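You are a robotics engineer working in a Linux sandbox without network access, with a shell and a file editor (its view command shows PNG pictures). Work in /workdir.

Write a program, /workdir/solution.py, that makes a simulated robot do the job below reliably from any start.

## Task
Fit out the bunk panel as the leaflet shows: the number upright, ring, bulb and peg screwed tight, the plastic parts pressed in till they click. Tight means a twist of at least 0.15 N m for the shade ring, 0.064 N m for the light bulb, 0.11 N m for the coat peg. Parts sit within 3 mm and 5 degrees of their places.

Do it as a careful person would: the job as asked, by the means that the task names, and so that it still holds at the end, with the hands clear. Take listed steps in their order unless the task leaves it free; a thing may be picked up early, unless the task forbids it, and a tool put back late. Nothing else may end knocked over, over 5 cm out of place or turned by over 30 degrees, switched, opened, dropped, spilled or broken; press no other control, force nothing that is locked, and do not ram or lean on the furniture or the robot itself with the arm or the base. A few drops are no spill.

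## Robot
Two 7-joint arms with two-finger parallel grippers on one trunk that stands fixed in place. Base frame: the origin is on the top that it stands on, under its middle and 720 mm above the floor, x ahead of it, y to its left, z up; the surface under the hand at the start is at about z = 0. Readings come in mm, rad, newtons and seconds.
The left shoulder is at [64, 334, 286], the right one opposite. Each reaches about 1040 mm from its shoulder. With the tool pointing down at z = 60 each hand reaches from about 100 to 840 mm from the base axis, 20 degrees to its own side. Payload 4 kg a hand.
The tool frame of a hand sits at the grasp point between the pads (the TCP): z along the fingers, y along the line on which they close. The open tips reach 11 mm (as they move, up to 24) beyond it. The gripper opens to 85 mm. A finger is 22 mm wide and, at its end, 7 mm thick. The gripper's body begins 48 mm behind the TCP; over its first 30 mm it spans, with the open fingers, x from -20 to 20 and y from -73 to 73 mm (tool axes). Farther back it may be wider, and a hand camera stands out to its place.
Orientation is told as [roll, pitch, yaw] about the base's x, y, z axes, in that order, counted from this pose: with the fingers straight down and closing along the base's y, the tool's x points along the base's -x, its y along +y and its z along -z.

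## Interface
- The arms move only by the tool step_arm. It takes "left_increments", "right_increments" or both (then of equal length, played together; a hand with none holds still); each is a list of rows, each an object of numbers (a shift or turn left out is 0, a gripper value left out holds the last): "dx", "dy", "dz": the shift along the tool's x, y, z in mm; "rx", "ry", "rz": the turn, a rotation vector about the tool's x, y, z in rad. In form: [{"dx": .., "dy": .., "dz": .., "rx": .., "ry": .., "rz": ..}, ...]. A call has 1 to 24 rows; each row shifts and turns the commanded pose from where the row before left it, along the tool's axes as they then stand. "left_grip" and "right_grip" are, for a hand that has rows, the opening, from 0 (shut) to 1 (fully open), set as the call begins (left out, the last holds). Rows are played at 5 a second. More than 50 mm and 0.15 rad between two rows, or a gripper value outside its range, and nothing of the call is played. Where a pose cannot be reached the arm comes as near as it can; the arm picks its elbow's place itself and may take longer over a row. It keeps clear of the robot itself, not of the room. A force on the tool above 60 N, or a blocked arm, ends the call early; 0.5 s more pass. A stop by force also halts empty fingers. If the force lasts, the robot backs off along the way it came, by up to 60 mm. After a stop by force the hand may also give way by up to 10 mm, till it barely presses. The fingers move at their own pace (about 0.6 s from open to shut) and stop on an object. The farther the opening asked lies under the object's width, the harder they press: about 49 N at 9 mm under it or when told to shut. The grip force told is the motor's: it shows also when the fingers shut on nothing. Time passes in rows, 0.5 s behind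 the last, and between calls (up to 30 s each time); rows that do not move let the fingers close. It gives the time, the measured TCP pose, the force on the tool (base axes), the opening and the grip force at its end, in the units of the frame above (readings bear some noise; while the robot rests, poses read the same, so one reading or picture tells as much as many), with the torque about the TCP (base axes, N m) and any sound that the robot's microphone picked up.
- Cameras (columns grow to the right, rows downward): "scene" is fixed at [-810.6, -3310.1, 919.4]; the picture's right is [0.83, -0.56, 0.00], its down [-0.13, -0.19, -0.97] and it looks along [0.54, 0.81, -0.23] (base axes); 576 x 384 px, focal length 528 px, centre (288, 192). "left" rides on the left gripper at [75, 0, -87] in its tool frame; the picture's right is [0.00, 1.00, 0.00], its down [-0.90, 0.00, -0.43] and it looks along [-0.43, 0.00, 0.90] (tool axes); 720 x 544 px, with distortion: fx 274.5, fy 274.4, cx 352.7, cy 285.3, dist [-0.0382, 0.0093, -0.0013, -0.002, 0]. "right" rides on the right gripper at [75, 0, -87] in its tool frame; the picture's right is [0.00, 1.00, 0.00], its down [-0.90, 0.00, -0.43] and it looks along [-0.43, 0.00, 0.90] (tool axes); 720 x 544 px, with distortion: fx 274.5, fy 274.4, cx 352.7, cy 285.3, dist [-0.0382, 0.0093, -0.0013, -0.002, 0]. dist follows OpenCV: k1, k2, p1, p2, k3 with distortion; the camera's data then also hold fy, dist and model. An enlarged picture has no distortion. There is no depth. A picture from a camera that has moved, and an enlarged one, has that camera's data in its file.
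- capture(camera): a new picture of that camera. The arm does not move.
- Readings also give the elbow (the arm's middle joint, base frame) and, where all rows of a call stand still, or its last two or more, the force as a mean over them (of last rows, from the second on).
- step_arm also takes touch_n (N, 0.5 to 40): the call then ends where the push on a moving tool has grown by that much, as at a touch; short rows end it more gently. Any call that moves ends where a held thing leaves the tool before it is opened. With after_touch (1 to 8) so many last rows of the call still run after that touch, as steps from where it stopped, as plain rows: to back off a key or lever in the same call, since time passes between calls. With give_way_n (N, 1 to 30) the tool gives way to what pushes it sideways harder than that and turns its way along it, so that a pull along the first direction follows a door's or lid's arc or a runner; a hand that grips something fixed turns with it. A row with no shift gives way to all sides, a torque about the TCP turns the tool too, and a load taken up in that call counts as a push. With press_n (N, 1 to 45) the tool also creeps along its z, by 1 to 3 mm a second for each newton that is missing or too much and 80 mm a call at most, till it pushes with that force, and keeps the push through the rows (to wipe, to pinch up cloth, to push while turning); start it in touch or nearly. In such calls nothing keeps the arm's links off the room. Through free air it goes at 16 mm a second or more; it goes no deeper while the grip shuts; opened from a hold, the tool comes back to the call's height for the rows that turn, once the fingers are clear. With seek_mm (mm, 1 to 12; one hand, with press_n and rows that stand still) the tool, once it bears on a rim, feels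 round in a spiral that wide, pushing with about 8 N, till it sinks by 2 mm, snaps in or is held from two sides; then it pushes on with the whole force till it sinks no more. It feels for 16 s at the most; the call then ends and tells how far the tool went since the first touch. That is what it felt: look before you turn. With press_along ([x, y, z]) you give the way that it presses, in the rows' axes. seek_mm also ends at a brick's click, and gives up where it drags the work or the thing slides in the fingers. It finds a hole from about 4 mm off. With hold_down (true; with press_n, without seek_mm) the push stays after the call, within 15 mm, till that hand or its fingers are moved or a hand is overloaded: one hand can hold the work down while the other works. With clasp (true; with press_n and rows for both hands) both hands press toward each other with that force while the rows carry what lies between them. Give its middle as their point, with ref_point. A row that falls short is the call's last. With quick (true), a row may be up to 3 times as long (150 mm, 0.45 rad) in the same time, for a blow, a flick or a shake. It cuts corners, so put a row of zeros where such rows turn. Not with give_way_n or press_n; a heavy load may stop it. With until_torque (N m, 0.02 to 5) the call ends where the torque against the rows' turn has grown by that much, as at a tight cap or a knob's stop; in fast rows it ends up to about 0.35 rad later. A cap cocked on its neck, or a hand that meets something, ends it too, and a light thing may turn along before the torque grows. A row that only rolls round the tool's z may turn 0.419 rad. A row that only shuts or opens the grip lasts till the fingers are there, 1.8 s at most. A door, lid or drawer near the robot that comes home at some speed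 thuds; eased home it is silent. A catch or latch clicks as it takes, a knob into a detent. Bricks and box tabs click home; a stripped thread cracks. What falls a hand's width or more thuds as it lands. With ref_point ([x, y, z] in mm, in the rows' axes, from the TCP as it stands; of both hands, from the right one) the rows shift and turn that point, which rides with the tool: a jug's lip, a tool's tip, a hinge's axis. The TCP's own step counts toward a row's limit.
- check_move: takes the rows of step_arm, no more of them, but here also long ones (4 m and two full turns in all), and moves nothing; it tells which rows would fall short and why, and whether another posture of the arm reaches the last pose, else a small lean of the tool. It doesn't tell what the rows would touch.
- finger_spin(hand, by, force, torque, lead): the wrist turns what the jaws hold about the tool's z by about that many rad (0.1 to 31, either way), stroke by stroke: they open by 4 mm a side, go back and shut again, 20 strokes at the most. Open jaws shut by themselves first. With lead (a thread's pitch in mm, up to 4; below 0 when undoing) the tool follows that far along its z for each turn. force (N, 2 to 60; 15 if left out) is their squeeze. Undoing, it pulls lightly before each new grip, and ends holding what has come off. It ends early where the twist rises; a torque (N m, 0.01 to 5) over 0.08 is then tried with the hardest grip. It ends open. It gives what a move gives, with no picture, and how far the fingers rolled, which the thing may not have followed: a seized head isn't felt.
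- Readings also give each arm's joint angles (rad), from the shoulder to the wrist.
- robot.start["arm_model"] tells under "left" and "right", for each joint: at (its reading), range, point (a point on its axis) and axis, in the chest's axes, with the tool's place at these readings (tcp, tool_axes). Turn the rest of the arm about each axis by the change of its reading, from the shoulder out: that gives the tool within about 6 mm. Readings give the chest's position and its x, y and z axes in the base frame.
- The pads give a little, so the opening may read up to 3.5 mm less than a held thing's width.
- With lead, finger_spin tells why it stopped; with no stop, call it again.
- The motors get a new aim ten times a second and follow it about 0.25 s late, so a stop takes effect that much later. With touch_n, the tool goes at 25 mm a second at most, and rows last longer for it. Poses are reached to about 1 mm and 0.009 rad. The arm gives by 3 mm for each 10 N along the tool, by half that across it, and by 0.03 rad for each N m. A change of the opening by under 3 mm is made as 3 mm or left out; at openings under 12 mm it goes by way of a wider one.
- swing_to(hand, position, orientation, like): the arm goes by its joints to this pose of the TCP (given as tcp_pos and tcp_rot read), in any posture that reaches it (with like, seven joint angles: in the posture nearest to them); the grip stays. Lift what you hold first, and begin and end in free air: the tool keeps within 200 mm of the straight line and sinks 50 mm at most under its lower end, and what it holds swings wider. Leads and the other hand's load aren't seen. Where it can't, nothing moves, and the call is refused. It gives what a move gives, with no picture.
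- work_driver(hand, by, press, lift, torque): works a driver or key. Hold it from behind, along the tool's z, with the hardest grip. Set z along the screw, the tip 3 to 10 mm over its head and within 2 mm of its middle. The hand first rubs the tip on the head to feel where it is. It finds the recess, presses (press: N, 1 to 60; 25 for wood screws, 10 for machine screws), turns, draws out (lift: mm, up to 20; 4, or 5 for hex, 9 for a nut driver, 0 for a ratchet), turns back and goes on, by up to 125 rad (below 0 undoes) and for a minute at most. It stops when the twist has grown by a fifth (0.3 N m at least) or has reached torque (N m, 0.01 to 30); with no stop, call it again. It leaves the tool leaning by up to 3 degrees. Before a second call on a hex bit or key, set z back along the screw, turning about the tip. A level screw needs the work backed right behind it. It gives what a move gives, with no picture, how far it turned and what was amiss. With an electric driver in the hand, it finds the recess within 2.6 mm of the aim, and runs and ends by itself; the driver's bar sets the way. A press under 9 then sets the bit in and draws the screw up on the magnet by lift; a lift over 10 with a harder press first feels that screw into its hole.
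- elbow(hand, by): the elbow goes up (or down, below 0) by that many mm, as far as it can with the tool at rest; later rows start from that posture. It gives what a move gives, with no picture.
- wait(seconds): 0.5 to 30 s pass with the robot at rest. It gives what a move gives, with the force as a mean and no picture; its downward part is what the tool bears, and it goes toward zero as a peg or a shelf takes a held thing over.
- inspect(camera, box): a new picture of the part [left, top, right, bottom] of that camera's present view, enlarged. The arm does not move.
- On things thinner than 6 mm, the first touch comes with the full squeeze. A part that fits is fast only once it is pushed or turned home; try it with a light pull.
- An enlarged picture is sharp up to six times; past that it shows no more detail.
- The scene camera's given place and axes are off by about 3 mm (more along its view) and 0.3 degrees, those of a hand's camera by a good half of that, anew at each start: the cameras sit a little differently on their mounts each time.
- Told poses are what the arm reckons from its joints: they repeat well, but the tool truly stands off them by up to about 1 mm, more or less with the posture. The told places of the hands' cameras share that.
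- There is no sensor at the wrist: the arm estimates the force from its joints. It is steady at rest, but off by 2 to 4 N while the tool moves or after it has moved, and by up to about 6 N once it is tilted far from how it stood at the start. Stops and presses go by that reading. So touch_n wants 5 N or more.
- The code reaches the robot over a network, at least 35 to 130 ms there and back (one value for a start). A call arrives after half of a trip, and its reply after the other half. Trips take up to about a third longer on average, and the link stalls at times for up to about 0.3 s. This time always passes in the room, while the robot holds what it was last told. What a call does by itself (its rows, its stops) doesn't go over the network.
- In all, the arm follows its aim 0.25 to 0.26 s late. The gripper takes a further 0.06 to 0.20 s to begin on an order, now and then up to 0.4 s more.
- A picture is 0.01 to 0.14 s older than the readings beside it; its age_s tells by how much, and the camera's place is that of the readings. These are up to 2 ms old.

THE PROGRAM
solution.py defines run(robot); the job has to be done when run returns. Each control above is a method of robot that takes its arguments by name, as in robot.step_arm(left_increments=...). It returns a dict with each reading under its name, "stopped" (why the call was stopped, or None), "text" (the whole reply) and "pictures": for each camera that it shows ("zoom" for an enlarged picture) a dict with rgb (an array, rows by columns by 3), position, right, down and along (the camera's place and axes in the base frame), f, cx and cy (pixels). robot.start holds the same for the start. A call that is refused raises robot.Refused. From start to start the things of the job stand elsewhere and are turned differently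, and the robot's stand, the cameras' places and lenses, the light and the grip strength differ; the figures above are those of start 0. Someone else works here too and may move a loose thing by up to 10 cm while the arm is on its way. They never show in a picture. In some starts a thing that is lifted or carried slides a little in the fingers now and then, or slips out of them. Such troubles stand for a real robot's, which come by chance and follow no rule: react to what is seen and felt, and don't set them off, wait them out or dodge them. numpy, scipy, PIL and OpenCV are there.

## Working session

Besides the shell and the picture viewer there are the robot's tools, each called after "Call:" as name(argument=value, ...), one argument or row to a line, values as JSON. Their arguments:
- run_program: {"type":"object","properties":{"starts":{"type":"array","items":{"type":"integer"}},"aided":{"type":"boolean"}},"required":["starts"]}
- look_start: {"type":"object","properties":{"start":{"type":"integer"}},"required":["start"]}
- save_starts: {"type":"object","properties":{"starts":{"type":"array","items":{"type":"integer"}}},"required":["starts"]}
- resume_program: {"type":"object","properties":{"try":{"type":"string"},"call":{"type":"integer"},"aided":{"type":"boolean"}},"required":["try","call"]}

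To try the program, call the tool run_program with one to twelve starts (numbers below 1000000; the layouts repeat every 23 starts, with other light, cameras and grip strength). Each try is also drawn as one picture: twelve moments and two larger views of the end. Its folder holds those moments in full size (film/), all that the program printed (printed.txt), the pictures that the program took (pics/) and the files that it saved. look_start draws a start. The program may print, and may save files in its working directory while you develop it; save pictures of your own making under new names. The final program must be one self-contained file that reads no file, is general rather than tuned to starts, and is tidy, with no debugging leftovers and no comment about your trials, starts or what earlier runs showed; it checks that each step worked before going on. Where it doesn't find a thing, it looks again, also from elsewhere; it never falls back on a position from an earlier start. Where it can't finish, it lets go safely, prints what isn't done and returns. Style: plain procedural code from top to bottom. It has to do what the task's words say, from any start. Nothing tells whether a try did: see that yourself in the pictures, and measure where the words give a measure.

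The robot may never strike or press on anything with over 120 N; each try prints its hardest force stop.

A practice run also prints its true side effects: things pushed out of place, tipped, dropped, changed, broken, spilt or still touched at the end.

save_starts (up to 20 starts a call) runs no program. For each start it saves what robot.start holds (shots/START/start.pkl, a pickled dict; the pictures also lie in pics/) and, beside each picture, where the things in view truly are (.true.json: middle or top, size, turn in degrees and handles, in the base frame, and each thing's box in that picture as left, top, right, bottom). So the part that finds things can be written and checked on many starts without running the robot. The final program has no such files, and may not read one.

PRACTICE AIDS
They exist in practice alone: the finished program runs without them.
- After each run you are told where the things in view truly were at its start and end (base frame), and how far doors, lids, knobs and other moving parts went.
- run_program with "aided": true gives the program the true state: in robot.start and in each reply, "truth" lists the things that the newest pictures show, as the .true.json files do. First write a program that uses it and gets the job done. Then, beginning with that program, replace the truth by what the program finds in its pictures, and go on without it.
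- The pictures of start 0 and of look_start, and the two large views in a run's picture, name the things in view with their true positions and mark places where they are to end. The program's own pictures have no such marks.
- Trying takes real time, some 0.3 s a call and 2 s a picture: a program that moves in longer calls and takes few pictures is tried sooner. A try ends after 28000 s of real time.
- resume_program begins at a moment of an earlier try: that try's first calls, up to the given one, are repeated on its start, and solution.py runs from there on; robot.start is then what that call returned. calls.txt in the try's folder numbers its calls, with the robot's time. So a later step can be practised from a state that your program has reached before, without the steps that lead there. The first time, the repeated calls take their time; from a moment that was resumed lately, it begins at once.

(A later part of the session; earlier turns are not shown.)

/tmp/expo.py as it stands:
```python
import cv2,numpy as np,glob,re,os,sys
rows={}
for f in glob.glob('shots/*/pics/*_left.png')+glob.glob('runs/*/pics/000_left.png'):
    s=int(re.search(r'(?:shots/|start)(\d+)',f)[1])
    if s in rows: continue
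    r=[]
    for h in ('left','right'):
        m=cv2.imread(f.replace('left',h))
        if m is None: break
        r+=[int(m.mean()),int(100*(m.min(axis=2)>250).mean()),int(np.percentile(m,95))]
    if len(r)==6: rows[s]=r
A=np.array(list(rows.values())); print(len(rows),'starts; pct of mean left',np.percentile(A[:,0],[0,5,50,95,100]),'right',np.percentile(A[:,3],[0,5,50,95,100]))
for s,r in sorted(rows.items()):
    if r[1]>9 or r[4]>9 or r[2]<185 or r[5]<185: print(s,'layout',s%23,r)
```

```bash
cd /workdir; cat src/i_fit.py src/c_wfind.py
```

```text
# ---------------------------------------------------------------- fitting

CLICKING = ("holder", "frame", *MODULES, "cover", "tile")
CATCH_HEIGHT = 4.0


def press_home(job, hand, most):
    """Press harder and harder, up to this force or till there is a click, and ease off again."""
    force = 0
    while force < most and job.at_work not in job.fast:
        force += 15
        press(job, hand, force)
    if force == 45 and job.at_work not in job.fast:
        move(job, hand, shift(z=-3) @ tool_pose(job, hand), pace=1)
    for easier in (30, 18, 9, 3):
        if easier < force:
            press(job, hand, easier, 4)


def press_on_top(job, hand, name):
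    """Press a part with the finger tips, unless it has clicked already."""
    for _ in range(2):
        if name in job.fast:
            return
        pose, gap, job.at_work = job.places[name], 40 if name == "cover" else 0, name
        point = apply(pose, [BAY_PITCH / 2 * (name == "frame"), 0, SHAPES[name].corners[:, 2].max()])
        tools = [shift(*point) @ turn(Z, heading_of(pose) + yaw) @ DOWN @ shift(z=-tip_reach(gap))
                 for yaw in np.arange(0, 2 * np.pi, np.pi if name in ("frame", "cover") else np.pi / 6)]
        tool = min(tools, key=lambda tool: angle_between(tool, tool_pose(job, hand))
                   + min(awkwardness(job, hand, shift(z=3) @ tool, (gap,), name), 99))
        set_fingers(job, hand, gap)
        travel(job, hand, shift(z=14) @ tool)
        move(job, hand, shift(z=-12) @ tool, pace=3, touch_n=7)
        press_home(job, hand, 45)
        go(job, hand, shift(z=APPROACH) @ tool, pace=15)
    if name not in job.fast:
        raise Trouble(f"the {name} did not click")


def screw(job, goal):
    """Let the held part stand on its thread, take it squarely and turn it till it is tight.

    If it binds early or doesn't get tight, it is undone again.
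    """
    name, hand, width = job.held.name, job.held.hand, job.held.width
    thread, rolled, stopped = THREADS[name], 0.0, ""
    job.places[name], job.held = shift(z=thread.start) @ goal, None
    set_fingers(job, hand, width + 9)
    side = shift(*job.places[name][:3, 3]) @ turn(Z, heading_of(tool_pose(job, hand) @ DOWN))
    go(job, hand, grip_pose(side, 0, -GRIPPING[name].tips, width), pace=4)
    for _ in range(4):
        if not stopped:
            reply = call(job, "finger_spin", hand=hand, by=20.0, force=20.0, torque=thread.twist, lead=thread.pitch)
            rolled, stopped = rolled + abs(reply.get("fingers rolled", 0)), reply["stopped"] or ""
    if "torque asked" in stopped and rolled > 3 * np.pi:
        job.fast.add(name)
    elif "nothing" not in stopped:
        call(job, "finger_spin", hand=hand, by=-min(rolled + 6, 31), force=40.0, lead=-thread.pitch)
    set_fingers(job, hand, width + 12)
    back_off(job, hand)
    if name not in job.fast:
        raise Trouble(f"the {name} did not screw on")


def meets_catch(job, goal):
    """Whether the held module, brought down to where a catch would stop it, bears on one."""
    if height_over(job, goal) < CATCH_HEIGHT + 1:
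        return False
    press(job, job.held.hand, 10)
    press(job, job.held.hand, 3, 4)
    return height_over(job, goal) > 2


def reject_frame(job):
    """Put the held module back, and note that the frame has to be taken out and turned round."""
    job.places["frame"] = job.places["frame"] @ turn(Z, np.pi)
    job.read.add("frame")
    job.fast.discard("frame")
    job.fitted.remove("frame")
    lift(job, 12)
    set_down(job, None, job.held.origin)


def check_seated(job, name, hand):
    """Make sure from a picture that a part sits in its place, and note it as fitted."""
    picture = take_picture(job, hand, apply(job.places[name], SHAPES[name].corners), 45)
    measure_base(job, "panel", take_picture(job, hand), 4.0)
    measure_base(job, "panel", picture, 0.7)
    goal = min((job.places["panel"] @ seat for seat in seats_for(job, name)),
               key=lambda seat: angle_between(seat, job.places[name]))
    pose, agreement = measure(SHAPES[name], shift(z=2) @ goal, [picture], np.array([1, 1, 3, 0.03, 0.03, 0.03]),
                              scenery(job, name))
    if name not in job.fast and (agreement < 0.5 or distance(pose, goal) > 4 or tilt(pose) > 0.09):
        raise Trouble(f"the {name} does not sit in its place")
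    note_fitted(job, name, goal)


def note_fitted(job, name, pose):
    job.places[name] = job.places["panel"] @ SEATS[name][0] if name == "frame" else pose
    job.fitted.append(name)


def seat_part(job, seat):
    """Put the held part in its seat and make it fast.

    The frame looks the same both ways round, but a module meets a catch only in its own bay. So the frame is
    left loose till the first module has shown that it lies the right way round.
    """
    name, hand = job.held.name, job.held.hand
    height = {"frame": 0, MODULES[0]: CATCH_HEIGHT}.get(name, -4)
    goal = bring_down(job, "panel", [seat, *seats_for(job, name)], height)
    if name in THREADS:
        screw(job, goal)
    elif name == "frame":
        let_go(job, 9)
    elif name == MODULES[0]:
        if not meets_catch(job, goal):
            return reject_frame(job)
        let_go(job, 9)
        press_on_top(job, hand, "frame")
        press_on_top(job, hand, name)
    elif name in CLICKING:
        press_home(job, hand, 30)
        let_go(job, 9)
        press_on_top(job, hand, name)
    else:
        press_home(job, hand, 15)
        if height_over(job, goal) > 3:
            press_home(job, hand, 30)
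        let_go(job, 9)
    check_seated(job, name, hand)


def free_hand(job):
    """Put back what is held, or note where it was lost, and leave the hand clear."""
    held = job.held
    if holding(job) and held.name not in job.fast:
        try:
            lift(job, 12)
            return set_down(job, None, held.origin)
        except Trouble as trouble:
            print(f"The {held.name} is let down where it is: {trouble}.")
    if job.held is not None:
        if holding(job):
            lower(job, held_pose(job)[2, 3] + 50)
        let_go(job, 12)


def recover(job, name):
    """After a trouble, empty the hand and see where things are."""
    if job.held is not None:
        job.doubted.add(job.held.name)
        free_hand(job)
    for thing in [thing for thing in SHAPES if thing in job.doubted | {name} and thing not in job.fast]:
        job.doubted.discard(thing)
        find_again(job, thing)


def fit(job, name):
    """Take a part and bring it a step nearer to being fitted."""
    if name in job.fast:
        return note_fitted(job, name, job.places["panel"] @ SEATS[name][0])
    plan = approach(job, name)
    take(job, name, plan)
    if plan.base == "panel":
        seat_part(job, plan.seat)
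    else:
        set_down(job, plan.base, plan.seat)


def fit_all(job):
    """Fit the parts in the leaflet's order. Stops at one that won't go on."""
    goes, troubled = dict.fromkeys(SEATS, 0), False
    while len(job.fitted) < len(SEATS):
        name = next(name for name in SEATS if name not in job.fitted)
        goes[name] += 1
        if goes[name] > 14:
            return
        job.setbacks = min(max(0, goes[name] - 3), 4)
        try:
            if troubled:
                recover(job, name)
            troubled = False
            fit(job, name)
        except (Trouble, job.robot.Refused) as trouble:
            print(f"Trying again: {trouble}.")
            troubled = True


def finish(job):
    """Let go, take the hands clear and tell what is left to do."""
    try:
        if job.held is not None:
            free_hand(job)
        for hand in HANDS:
            travel(job, hand, PARKED[hand])
    except (Trouble, job.robot.Refused) as trouble:
        print(f"The arms are not parked: {trouble}.")
    left = [name for name in SEATS if name not in job.fitted or name == "frame" and name not in job.fast]
    print("Not fitted: " + ", ".join(left) + "." if left else "All parts are fitted.")


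def begin(robot):
    job = SimpleNamespace(
        robot=robot, readings=dict(robot.start), arms=robot.start["arm_model"],
        chest=np.array(robot.start["chest position"]), random=np.random.default_rng(0),
        camera_error={hand: np.eye(4) for hand in HANDS},
        lenses={hand: lens_of(robot.start["pictures"][hand]) for hand in HANDS},
        eyes=[],  # where the pictures were taken from
        places={},  # the pose of each thing that isn't in a hand
        spots=[],  # bare spots on the table
        read=set(),  # parts whose hidden way round is known
        doubted=set(),  # things that may not be at their places
        cornered={},  # the places at which the fingers could not get round a part
        fitted=[],  # parts that sit in their seats
        fast=set(),  # parts that have clicked or are screwed tight
        held=None, at_work=None, setbacks=0)
    job.parked = {hand: arm_spheres(job, hand, pose, hand_spheres(85)[-7:], posture(job, hand, pose))
                  for hand, pose in PARKED.items()}
    job.mount = {hand: inverse(tool_pose(job, hand)) @ camera_pose(robot.start["pictures"][hand]) for hand in HANDS}
    return job


def run(robot):
    job = begin(robot)
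    try:
        first_look(job)
        fit_all(job)
    except (Trouble, robot.Refused) as trouble:
        print(f"Stopped: {trouble}.")
    finish(job)


# ---------------------------------------------------------------- finding by colour

TABLE_LOW, TABLE_HIGH = np.array([-70, -800]), np.array([760, 850])
TABLE_COLOUR = np.array([160, 195, 220], np.float32) / 255
HUE_SATURATION_VALUE = {
    "red": ((-20, 12), (0.15, 1), (0.2, 2)), "orange": ((16, 62), (0.4, 1), (0.4, 2)),
    "brown": ((3, 23.5), (0.1, 1), (0.06, 0.78)), "tan": ((15, 36), (0.3, 0.8), (0.3, 1.1)),
    "pine": ((31, 100), (0.1, 0.58), (0.3, 2)), "green": ((120, 165), (0.25, 1), (0.08, 0.8)),
    "teal": ((162, 194), (0.3, 1), (0.12, 1.1)), "blue": ((212, 232), (0.45, 1), (0.2, 2)),
    "black": ((-30, 330), (0, 0.5), (0, 0.42)), "grey": ((-30, 330), (0, 0.19), (0.15, 0.92))}


def on_table(points):
    return bool(np.all((points[..., :2] > TABLE_LOW) & (points[..., :2] < TABLE_HIGH)))


def colour_masks(picture):
    """A mask for each colour, judged against the table nearby so that light and colour cast drop out."""
    rgb = cv2.GaussianBlur(picture.rgb, (0, 0), 0.8) + 1
    red, green, blue = rgb.transpose(2, 0, 1)
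    tint = 1 - red / blue
    bluish = (tint > 0.07) & (tint < 0.45) & (green > red) & (green < 1.06 * blue) & (blue > 70)
    if bluish.mean() < 0.01:
        table = TABLE_COLOUR * 255
    else:
        usual = np.median(rgb[bluish], axis=0)
        alike = (bluish & (np.abs(tint / (1 - usual[0] / usual[2]) - 1) < 0.45)).astype(np.float32)[..., None]
        sums = cv2.blur(cv2.blur(np.dstack([rgb * alike, alike]), (61, 61)), (61, 61))
        table = (sums[..., :3] + 0.05 * usual) / (sums[..., 3:] + 0.05)
    hue, saturation, value = cv2.cvtColor(rgb / table * TABLE_COLOUR, cv2.COLOR_RGB2HSV).transpose(2, 0, 1)
    tones = (hue + 30) % 360 - 30, saturation, value
    masks = {colour: np.all([(tone >= low) & (tone <= high) for tone, (low, high) in zip(tones, limits)], axis=0)
             for colour, limits in HUE_SATURATION_VALUE.items()}
    paleness = 1 - tint / (1 - table[..., 0] / table[..., 2])
    masks["white"] = (paleness > 0.45) & (saturation < 0.2) & (value > 0.8)
    paper = (paleness > 0.6) & (saturation < 0.2) & (value > 0.65)
    masks["paper"] = paper | (masks["pine"] & (cv2.blur(paper.astype(np.float32), (61, 61)) > 0.2))
    masks["table"] = (np.abs(hue - 207) < 18) & (np.abs(saturation - 0.27) < 0.15) & (value > 0.45)
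    return masks


def free_view(picture, others):
    """The part of a picture that neither the robot nor these things hide."""
    mask = np.ones(picture.rgb.shape[:2], np.uint8)
    paint_solids(mask, picture, picture.gripper, picture.tool, 0)
    mask = cv2.erode(mask, np.ones((7, 7)))
    for model, pose in [(FIXTURES, np.eye(4)), *others]:
        paint_solids(mask, picture, model.solids, pose, 0)
    return cv2.erode(mask, np.ones((3, 3))) > 0


def coloured_view(picture, model, free):
    """The model's colour in a picture, at a size that just shows the model's shape."""
    if picture.colours is None:
        picture.colours = colour_masks(picture)
    size = min(1.0, 30 * picture.pose[2, 3] / (picture.f * model.radius))
    coloured, free = (cv2.resize(mask.astype(np.float32), None, fx=size, fy=size, interpolation=cv2.INTER_AREA)
                      for mask in (picture.colours[model.colour] & free, free))
    return SimpleNamespace(pose=picture.pose, f=picture.f * size, centre=(picture.centre + 0.5) * size - 0.5,
                           coloured=coloured, free=free)


def colour_contrast(model, pose, views):
    """How much more of the model's colour there is within its outline than just round it."""
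    total, seen = 0.0, 0.0
    for view in views:
        corners = apply(pose, model.corners)
        if ((corners - view.pose[:3, 3]) @ view.pose[:3, 2]).min() < -0.5 * model.radius:
            continue
        pixels = project(view, corners)
        low = np.maximum(pixels.min(axis=0) - 5, 0).astype(int)
        high = np.minimum(pixels.max(axis=0) + 6, view.free.shape[::-1]).astype(int)
        if np.any(high - low < 8):
            continue
        window = SimpleNamespace(pose=view.pose, f=view.f, centre=view.centre - low)
        inside = np.zeros((high - low)[::-1], np.uint8)
        paint_solids(inside, window, model.solids, pose, 1)
        around = cv2.dilate(inside, np.ones((7, 7))) - inside
        whole = inside.sum()
        for hole in model.holes if pose[2, 2] > 0.9 else ():
            paint(inside, project(window, apply(pose, hole)), 0)
        coloured, free = (image[low[1]:high[1], low[0]:high[0]] for image in (view.coloured, view.free))
        shown = np.vdot(free, inside)
        weight = shown / (inside.sum() + 1) * np.sqrt(whole)
        total += weight * (np.vdot(coloured, inside) / (shown + 1)
                           - np.vdot(coloured, around) / (np.vdot(free, around) + 1))
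        seen += weight
    return total / (seen + 5)


def coloured_spots(model, views, height):
    """Places on the table where a view shows a patch of the model's colour, the likeliest first."""
    spots = []
    for view in views:
        patches = cv2.morphologyEx((view.coloured > 0.5).astype(np.uint8), cv2.MORPH_CLOSE, np.ones((3, 3)))
        _, _, stats, middles = cv2.connectedComponentsWithStats(patches)
        for area, middle in zip(stats[1:, cv2.CC_STAT_AREA], middles[1:]):
            spot = on_level(view, middle, height)
            share = area * (np.linalg.norm(spot - view.pose[:3, 3]) / view.f / model.radius) ** 2
            if area > 15 and 0.08 < share < 9 and on_table(spot):
                spots.append((abs(np.log(share / 1.5)), spot[:2]))
    chosen = []
    for _, spot in sorted(spots, key=lambda entry: entry[0]):
        if all(np.linalg.norm(spot - other) > 0.4 * model.radius for other in chosen):
            chosen.append(spot)
    return chosen[:30]


def climb(model, pose, views, shifts=(X, Y), turns=(Z,)):
    """Shift and turn a model along and about these axes till its outline suits the colours best."""
    best = colour_contrast(model, pose, views)
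    for step in model.radius * np.array([0.25, 0.1, 0.04]):
        for _ in range(8):
            moves = [shift(*(sign * step * axis)) for axis in shifts for sign in (-1, 1)]
            moves += [about(apply(pose, model.middle), turn(axis, sign * step / model.radius))
                      for axis in turns for sign in (-1, 1)]
            scores = [colour_contrast(model, change @ pose, views) for change in moves]
            if max(scores) <= best:
                break
            best, pose = max(scores), moves[np.argmax(scores)] @ pose
    return pose, best


def best_turned(model, rest, spot, views):
    """The model in this rest at this spot, turned or, if it is round, shifted as suits the colours best."""
    span = 2 * np.pi / (model.symmetry if abs(rest[2, 2]) > 0.99 else 1)
    poses = [shift(*spot) @ turn(Z, yaw) @ rest for yaw in np.arange(0, span - 0.01, np.pi / 8)]
    if len(poses) == 1:
        poses += [shift(*step) @ poses[0] for step in circle(0.35 * model.radius, 0, corners=8)]
    return best_of((pose, colour_contrast(model, pose, views)) for pose in poses)


def colour_views(model, pictures, others, level=0.0):
    masked = [(other, pose) for other, pose in others
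              if other.colour == model.colour or (other.radius > 130 and (level == 0 or other.colour == "paper"))]
    return [coloured_view(picture, model, free_view(picture, masked)) for picture in pictures]


def leading(entries, count):
    """The pairs of pose and score that score highest."""
    return sorted(entries, key=lambda entry: -entry[1])[:count]


def best_of(entries):
    return leading(entries, 1)[0]


def search(model, pictures, others, spots=None, level=0.0):
    """Search pictures for a model that rests at this level. Gives its pose, or None, and a score."""
    views, slack = colour_views(model, pictures, others, level), 0.04 * model.radius + 2

    def fitted(guess):
        spread = np.array([slack, slack, 1.0, 0.003, 0.003, 2 * slack / model.radius])
        pose, agreement = measure(model, guess, pictures, spread, others, reach=slack)
        score = colour_contrast(model, pose, views) * agreement * (1.0 if pose[2, 2] > 0.9 else 0.85)
        within = any(outside(other, apply(inverse(place) @ pose, [model.middle])) < 0 for other, place in others)
        return pose, score * on_table(apply(pose, model.corners)) * (0.5 if within else 1.0)

    if spots is None:
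        spots = coloured_spots(model, views, level + min(model.middle[2], 25))
    guesses = [best_of(best_turned(model, rest, (*spot, level), views) for rest in model.rests) for spot in spots]
    best = None, 0.0
    for lead, lead_contrast in leading([climb(model, pose, views) for pose, _ in leading(guesses, 8)], 4):
        spot = (*apply(lead, model.middle)[:2], level)
        for rest in model.rests if lead_contrast >= 1.2 * best[1] else ():
            pose, contrast = climb(model, best_turned(model, rest, spot, views)[0], views)
            quarters = 1 if model.symmetry >= 4 and abs(rest[2, 2]) > 0.99 else 4
            for yaw in np.arange(quarters) * np.pi / 2 if contrast >= 0.6 * lead_contrast else ():
                guess = about(apply(pose, model.middle), turn(Z, yaw)) @ pose
                if colour_contrast(model, guess, views) >= 0.75 * contrast:
                    best = best_of([best, fitted(guess)])
    if best[0] is not None and model.radius > 100:
        slid = [climb(model, shift(*step) @ best[0], views) for step in circle(model.radius / 2, 0, corners=8)]
        best = best_of([best, fitted(best_of(slid)[0])])
    return best


def search_in_space(model, pictures, others, guesses):
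    """Search views from several sides for a model that may lie at any height and slant, or near these guesses.

    Gives the likely poses, each with a score.
    """
    views, trials = colour_views(model, pictures, others, level=1.0), []

    def climbed(pose):
        return climb(model, pose, views, (X, Y, Z), (X, Y, Z))

    def fitted(pose):
        for slack in (3.0, 1.5):
            spread = slack * np.r_[np.ones(3), np.full(3, 1.5 / model.radius)]
            pose, agreement = measure(model, pose, pictures, spread, others, reach=2 * slack)
        return pose, agreement * colour_contrast(model, pose, views)

    for level in (0, 12, 24, 40, 60):
        for spot, rest in product(coloured_spots(model, views, level + min(model.middle[2], 25))[:4], model.rests):
            trials.append(best_turned(model, rest, (*spot, level), views))
    leads = [climbed(pose) for rest in model.rests
             for pose, _ in leading([trial for trial in trials if np.allclose(trial[0][2, :3], rest[2, :3])], 3)]
    found = [fitted(pose) for pose in [pose for pose, _ in leading(leads, 5)] + guesses]
    flips = [pose @ about(model.middle, turn(axis, np.pi)) for pose, _ in leading(found, 2) for axis in (X, Y, Z)]
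    return found + [fitted(climbed(pose)[0]) for pose in flips if model.symmetry == 1]
```

```bash
cd /workdir; cat src/g_plan.py; OMP_NUM_THREADS=1 python3 /tmp/expo.py
```

```text
# ---------------------------------------------------------------- choosing grips

def sides(count, width, point, first=0.0, skew=0.0):
    """Frames at this point whose y is a line on which the fingers can close, each with the part's width there."""
    return [(shift(*point) @ turn(Z, first + 2 * np.pi * i / count) @ turn(X, skew), width) for i in range(count)]


def gripping(depth, tips, fitting_sides, other_sides=(), leans=(0,), flat=False):
    """How a part is held.

    The pads bear round the point of one of the sides, with their tips up to `depth` past it. A flat part
    may also be held by just a corner of the pads. To be fitted, the part is held from above at one of
    these leans, with the tips at the height `tips`.
    """
    depths = [depth * share for share in (1, 0.7, 0.4, 0)] + ([-2, -3.5, -5, -6.5] if flat else [])
    return SimpleNamespace(depths=depths, tips=tips, sides=fitting_sides, leans=np.radians(leans),
                           all_sides=[*fitting_sides, *other_sides])


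QUARTER = np.pi / 2
PLATE_LEANS = (0, -15, 15, -30, 30)
GRIPPING = {
    "holder": gripping(10, 26, sides(ROUND, 26, 36 * Z), sides(ROUND, 48, 18 * Z)),
    "shade": gripping(9, 4, sides(ROUND, 58.4, 12.5 * Z), sides(12, 58, 6.5 * Z), flat=True),
    "ring": gripping(9, 13.5, sides(ROUND, 36.6, 13 * Z)),
    "bulb": gripping(14, 33, sides(ROUND, 45, GLOBE_AT),
                     sides(ROUND, 45, GLOBE_AT, skew=0.5) + sides(ROUND, 45, GLOBE_AT, skew=-0.5)),
    "frame": gripping(5, 9.5, sides(2, 4.4, (BAY_PITCH / 2, 0, 15), QUARTER)),
    **{name: gripping(8, 19, sides(2, 32, 15 * Z), sides(2, 24, 15 * Z, QUARTER) + sides(2, 30, 15 * Z, skew=QUARTER)
                      + sides(2, 30, 15 * Z, skew=-QUARTER)) for name in MODULES},
    "cover": gripping(4, 3, sides(2, 58, 7 * Z), flat=True),
    "peg": gripping(9, 23, sides(ROUND, 30, 32 * Z), sides(12, 22, 7 * Z)),
    "tile": gripping(7, 14.5, sides(4, 36, 17.5 * Z), sides(4, 28, 6 * Z), flat=True),
    **{name: gripping(10, 46, sides(2, 9, (0, 2, 55), QUARTER), sides(2, 64, (0, 2, 9)) + sides(2, 40, 2 * Z)
                      + sides(2, 71, (0, 12, 35.5), skew=QUARTER), PLATE_LEANS, True) for name in BRACKETS},
    "ledge": gripping(10, 48, sides(2, 9, 57 * Z), sides(2, 68, 34 * Z, skew=QUARTER), PLATE_LEANS, True),
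}


def seating(at, z, turns):
    """Where a part sits on the panel, in all its ways round."""
    return [shift(*at, z) @ turn(Z, 2 * np.pi * i / turns) for i in range(turns)]


SEATS = {
    "holder": seating(LAMP_AT, 10, 4),
    "shade": seating(LAMP_AT, 32, ROUND),
    "ring": seating(LAMP_AT, 34, ROUND),
    "bulb": seating(LAMP_AT, 38, ROUND),
    "frame": seating(FRAME_AT, 10, 2),
    **{name: seating((FRAME_AT[0] + i * BAY_PITCH, FRAME_AT[1]), 14, 2) for i, name in enumerate(MODULES, -1)},
    "cover": seating(FRAME_AT, 27, 2),
    "peg": seating(STUD_AT, 24, ROUND),
    "tile": seating(TILE_AT, 12, 1),
    **{name: seating((side * SLOT_X, SLOT_Y), 9, 1) for side, name in zip((-1, 1), BRACKETS)},
    "ledge": seating((0, SLOT_Y + 18), 24, 1),
}
# How high over its seat a part stands on the start of its thread, the pitch, and the twist (N m) to end with.
THREADS = {"ring": SimpleNamespace(start=6.5, pitch=2.0, twist=0.25),
           "bulb": SimpleNamespace(start=8.4, pitch=2.8, twist=0.1),
           "peg": SimpleNamespace(start=3.5, pitch=1.0, twist=0.17)}
STEEPEST = np.radians(61)
APPROACH = 65.0


def tilt(pose):
    return np.arccos(np.clip(pose[2, 2], -1, 1))


def lean_of(tool):
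    return np.pi - tilt(tool)


def base_pose(job, base):
    return np.eye(4) if base is None else job.places[base]


def seats_for(job, name):
    """The poses on the panel that are right for a part."""
    return SEATS[name][:1 if name == "frame" and name in job.read else None]


def grip_pose(side, lean, depth, width):
    """The tool's pose in the part's frame."""
    return side @ turn(Y, lean) @ DOWN @ shift(z=depth - tip_reach(width))


def awkwardness(job, hand, tool, gaps, name):
    """How tight a squeeze it is to bring the tool here along its z; infinite where it can't be done."""
    spheres, back = hand_spheres(*(round(gap) for gap in gaps)), tool @ shift(z=-APPROACH)
    in_bays = name == "frame" and gaps[0] < 10
    room = room_at(job, hand, tool, spheres, [name, "panel"] if in_bays else [name])
    if room < 1.5 or room_at(job, hand, back, spheres, [name]) < 8:
        return np.inf
    joints, before = posture(job, hand, tool), posture(job, hand, back)
    if np.abs(joints - before).max() > 1.2 or room_at(job, hand, between(tool, back, 0.4), spheres, [name]) < 2:
        return np.inf
    if room_at(job, hand, shift(z=30) @ tool, spheres, [name]) < 2:
        return np.inf
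    strain = np.maximum(0, np.maximum(JOINT_LOW + 0.35 - joints, joints - JOINT_HIGH + 0.35)).sum()
    return 8 / (room + 1) + 2 * strain + 0.15 * abs(joints[6])


def taking(job, name, pose, hand, grip, width):
    """One way to take a part, with its cost."""
    tool = pose @ grip
    cost, opening = min((awkwardness(job, hand, tool, (width, width + spare), name) + 9 / spare - 0.5, width + spare)
                        for spare in (16, 9))
    here, there = tool_pose(job, hand), tool @ shift(z=-APPROACH)
    cost += min(1.5, distance(here, there) / 100 + 2 * angle_between(here, there)) + job.setbacks * job.random.random()
    return SimpleNamespace(hand=hand, grip=grip, width=width, opening=opening, cost=cost,
                           joints=posture(job, hand, tool))


def bound_for(job, plan, base, seat, cost):
    """A way to take a part and bring it to this pose on a base.

    The less the joints turn on the way, the better. A wrist that has to bend through straight is worst.
    """
    there = posture(job, plan.hand, base_pose(job, base) @ seat @ plan.grip, plan.joints)
    if there is None:
        cost = np.inf
    else:
        cost += 0.15 * np.linalg.norm(there - plan.joints) ** 1.5 + 4 * (there[5] * plan.joints[5] < 0.1)
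    return SimpleNamespace(**{**vars(plan), "base": base, "seat": seat, "cost": cost})


def plan_fitting(job, name, pose):
    """The best way to take an upright part from this pose straight to its seat, or None."""
    how, plans, seatings = GRIPPING[name], [], {}
    for hand, (side, width), lean in product(HANDS, how.sides, how.leans) if tilt(pose) < 0.2 else ():
        grip = grip_pose(side, lean, side[2, 3] - how.tips, width)
        plan = taking(job, name, pose, hand, grip, width)
        for seat in seats_for(job, name) if plan.cost < np.inf else ():
            tool = job.places["panel"] @ seat @ grip
            key = hand, lean, *np.rint(tool[:2, 0] * 20)
            if key not in seatings:
                seatings[key] = awkwardness(job, hand, tool, (width, width + 9), name)
            if seatings[key] < np.inf:
                plans.append(bound_for(job, plan, "panel", seat, plan.cost + seatings[key] + 7 * abs(lean)))
    return min((plan for plan in plans if plan.cost < np.inf), key=lambda plan: plan.cost, default=None)


def reaches(job, hand, spot):
    """Whether this hand can come straight down on a spot."""
    return all(any(posture(job, hand, shift(*spot, z) @ turn(Z, yaw) @ DOWN) is not None for yaw in (0, np.pi))
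               for z in (20, 80))


def staging_places(job, name, pose, rest):
    """Where a part could be set down in this rest: the name of a base and a pose on it, the nearest first."""
    yaws = [turn(Z, yaw) for yaw in np.radians(np.arange(0, 360, 30))]
    if name == "bulb" and tilt(rest) < 0.1:
        return [("stand", yaw @ rest) for yaw in yaws if "stand" in job.places]
    goal, reach = (job.places["panel"] @ SEATS[name][0])[:2, 3], SHAPES[name].radius + 25
    spots = [spot for spot in job.spots if clearance(job, np.array([[*spot, 15]]), np.array([reach]), [name]) > 0]
    fitters = [hand for hand in HANDS if reaches(job, hand, goal)]
    spots.sort(key=lambda spot: np.linalg.norm(spot - pose[:2, 3]) + 0.7 * np.linalg.norm(spot - goal)
               + 60 * job.setbacks * job.random.random()
               + 1000 * (tilt(pose) < 0.2 and not any(reaches(job, hand, spot) for hand in fitters)))
    return [(None, shift(*spot) @ yaw @ rest) for spot in spots[:40] for yaw in yaws]


@lru_cache(maxsize=None)
def grips_well(name, rank, lean, depth):
    """Whether the open fingers pass the part itself, and the shut ones bear on it with enough of their pads."""
    model, (side, width) = SHAPES[name], GRIPPING[name].all_sides[rank]
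    if name == "frame":
        return abs(lean) < 0.6
    grip, shut, opened = grip_pose(side, lean, depth, width), hand_spheres(round(width)), hand_spheres(round(width + 9))
    for spheres, back, least in [(shut, 0, -1.0)] + [(opened, back, 1.0) for back in range(0, 40, 4)]:
        if np.min(outside(model, apply(grip @ shift(z=-back), spheres[:, :3])) - spheres[:, 3]) < least:
            return False
    pad = np.array(list(product(range(-10, 11), [width / 2], tip_reach(width) - np.arange(0.5, 30))))
    return all(np.sum(outside(model, apply(grip, pad * [1, sign, 1])) < 1) > 25 for sign in (-1, 1))


def takings(job, name, pose):
    """All the ways in which a part at this pose can be taken."""
    how, plans = GRIPPING[name], []
    slope = max(0.13, min(abs((pose @ side)[2, 1]) for side, _ in how.all_sides) + 0.05)
    for rank, (side, width) in enumerate(how.all_sides):
        for hand, lean in product(HANDS, np.radians(np.arange(-180, 180, 15))):
            tool = pose @ grip_pose(side, lean, 0, width)
            if abs(tool[2, 1]) > slope or lean_of(tool) > STEEPEST or posture(job, hand, tool) is None:
                continue
            for depth in (depth for depth in how.depths if grips_well(name, rank, lean, depth)):
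                plan = taking(job, name, pose, hand, grip_pose(side, lean, depth, width), width)
                shallow = 1.5 * (1 - max(depth, 0) / how.depths[0]) - 0.1 * min(depth, 0)
                plan.cost += shallow + lean_of(tool) ** 2 + (rank >= len(how.sides))
                plans.append(plan)
    return [plan for plan in plans if plan.cost < np.inf]


def placing_of(name, goal):
    """A key that is the same for poses of a part that look about alike."""
    return tuple(np.rint(np.r_[goal[:2, 3] / 10, goal[:2, 2] * 5, goal[:2, 0] * 5 * (SHAPES[name].symmetry < 4)]))


def stagings(job, name, pose, plans, rest, ruled_out=()):
    """Ways to take a part by one of these plans and set it down in this rest, roughly the best first."""
    turns = SHAPES[name].symmetry if tilt(rest) > 0.1 else 1
    twins = [turn(Z, 2 * np.pi * i / turns) for i in range(turns)]
    tools = [(rest @ twin @ plan.grip, plan, twin) for plan in plans for twin in twins]
    options = [(plan.cost + lean_of(tool) ** 2 + 3 * abs(tool[2, 1]), plan, twin)
               for tool, plan, twin in tools if lean_of(tool) < STEEPEST]
    places = staging_places(job, name, pose, rest)
    ways = [(cost + k / 60, i, k) for i, (cost, _, _) in enumerate(options) for k in range(len(places))]
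    for cost, i, k in sorted(ways)[:50000]:
        (_, plan, twin), (base, seat) = options[i], places[k]
        goal = base_pose(job, base) @ seat @ twin
        if placing_of(name, goal) not in ruled_out:
            cost += awkwardness(job, plan.hand, goal @ plan.grip, (plan.width, plan.width + 18), name)
            if cost < np.inf:
                yield bound_for(job, plan, base, seat @ twin, cost)


def plan_staging(job, name, pose):
    """A way to stand a part where it can be taken for fitting, or else to lay it where it can be stood up."""
    plans = takings(job, name, pose)
    rests = [rest for rest in SHAPES[name].rests if tilt(rest) < tilt(pose) + 0.3]
    for rest in sorted(rests, key=lambda rest: tilt(rest) + apply(rest, SHAPES[name].middle)[2] / 1000):
        ruled_out = set()
        ways = stagings(job, name, pose, plans, rest, ruled_out)
        for _ in range(12):
            for plan in sorted(islice(ways, 300), key=lambda plan: plan.cost):
                goal = base_pose(job, plan.base) @ plan.seat
                if placing_of(name, goal) not in ruled_out and len(ruled_out) < 30 and leads_on(job, name, pose, goal):
                    return plan
                ruled_out.add(placing_of(name, goal))
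            if len(ruled_out) >= 30:
                break
    return None


def leads_on(job, name, pose, goal):
    """Whether a part at `goal` is a step nearer to being fitted than at `pose`."""
    if tilt(goal) < 0.1:
        return plan_fitting(job, name, goal) is not None
    if tilt(goal) < tilt(pose) - 0.3:
        return True
    plans = [plan for plan in takings(job, name, goal) if plan.cost < 7]
    return any(next(stagings(job, name, goal, plans, rest), None)
               for rest in SHAPES[name].rests if tilt(rest) < tilt(goal) - 0.3)
197 starts; pct of mean left [ 78.  112.8 134.  155.  186. ] right [117.  130.  156.  175.2 187. ]
10 layout 10 [99, 0, 183, 164, 0, 235]
23 layout 0 [78, 0, 144, 168, 2, 254]
97 layout 5 [186, 41, 255, 156, 0, 246]
1064 layout 6 [116, 0, 226, 184, 10, 255]
```

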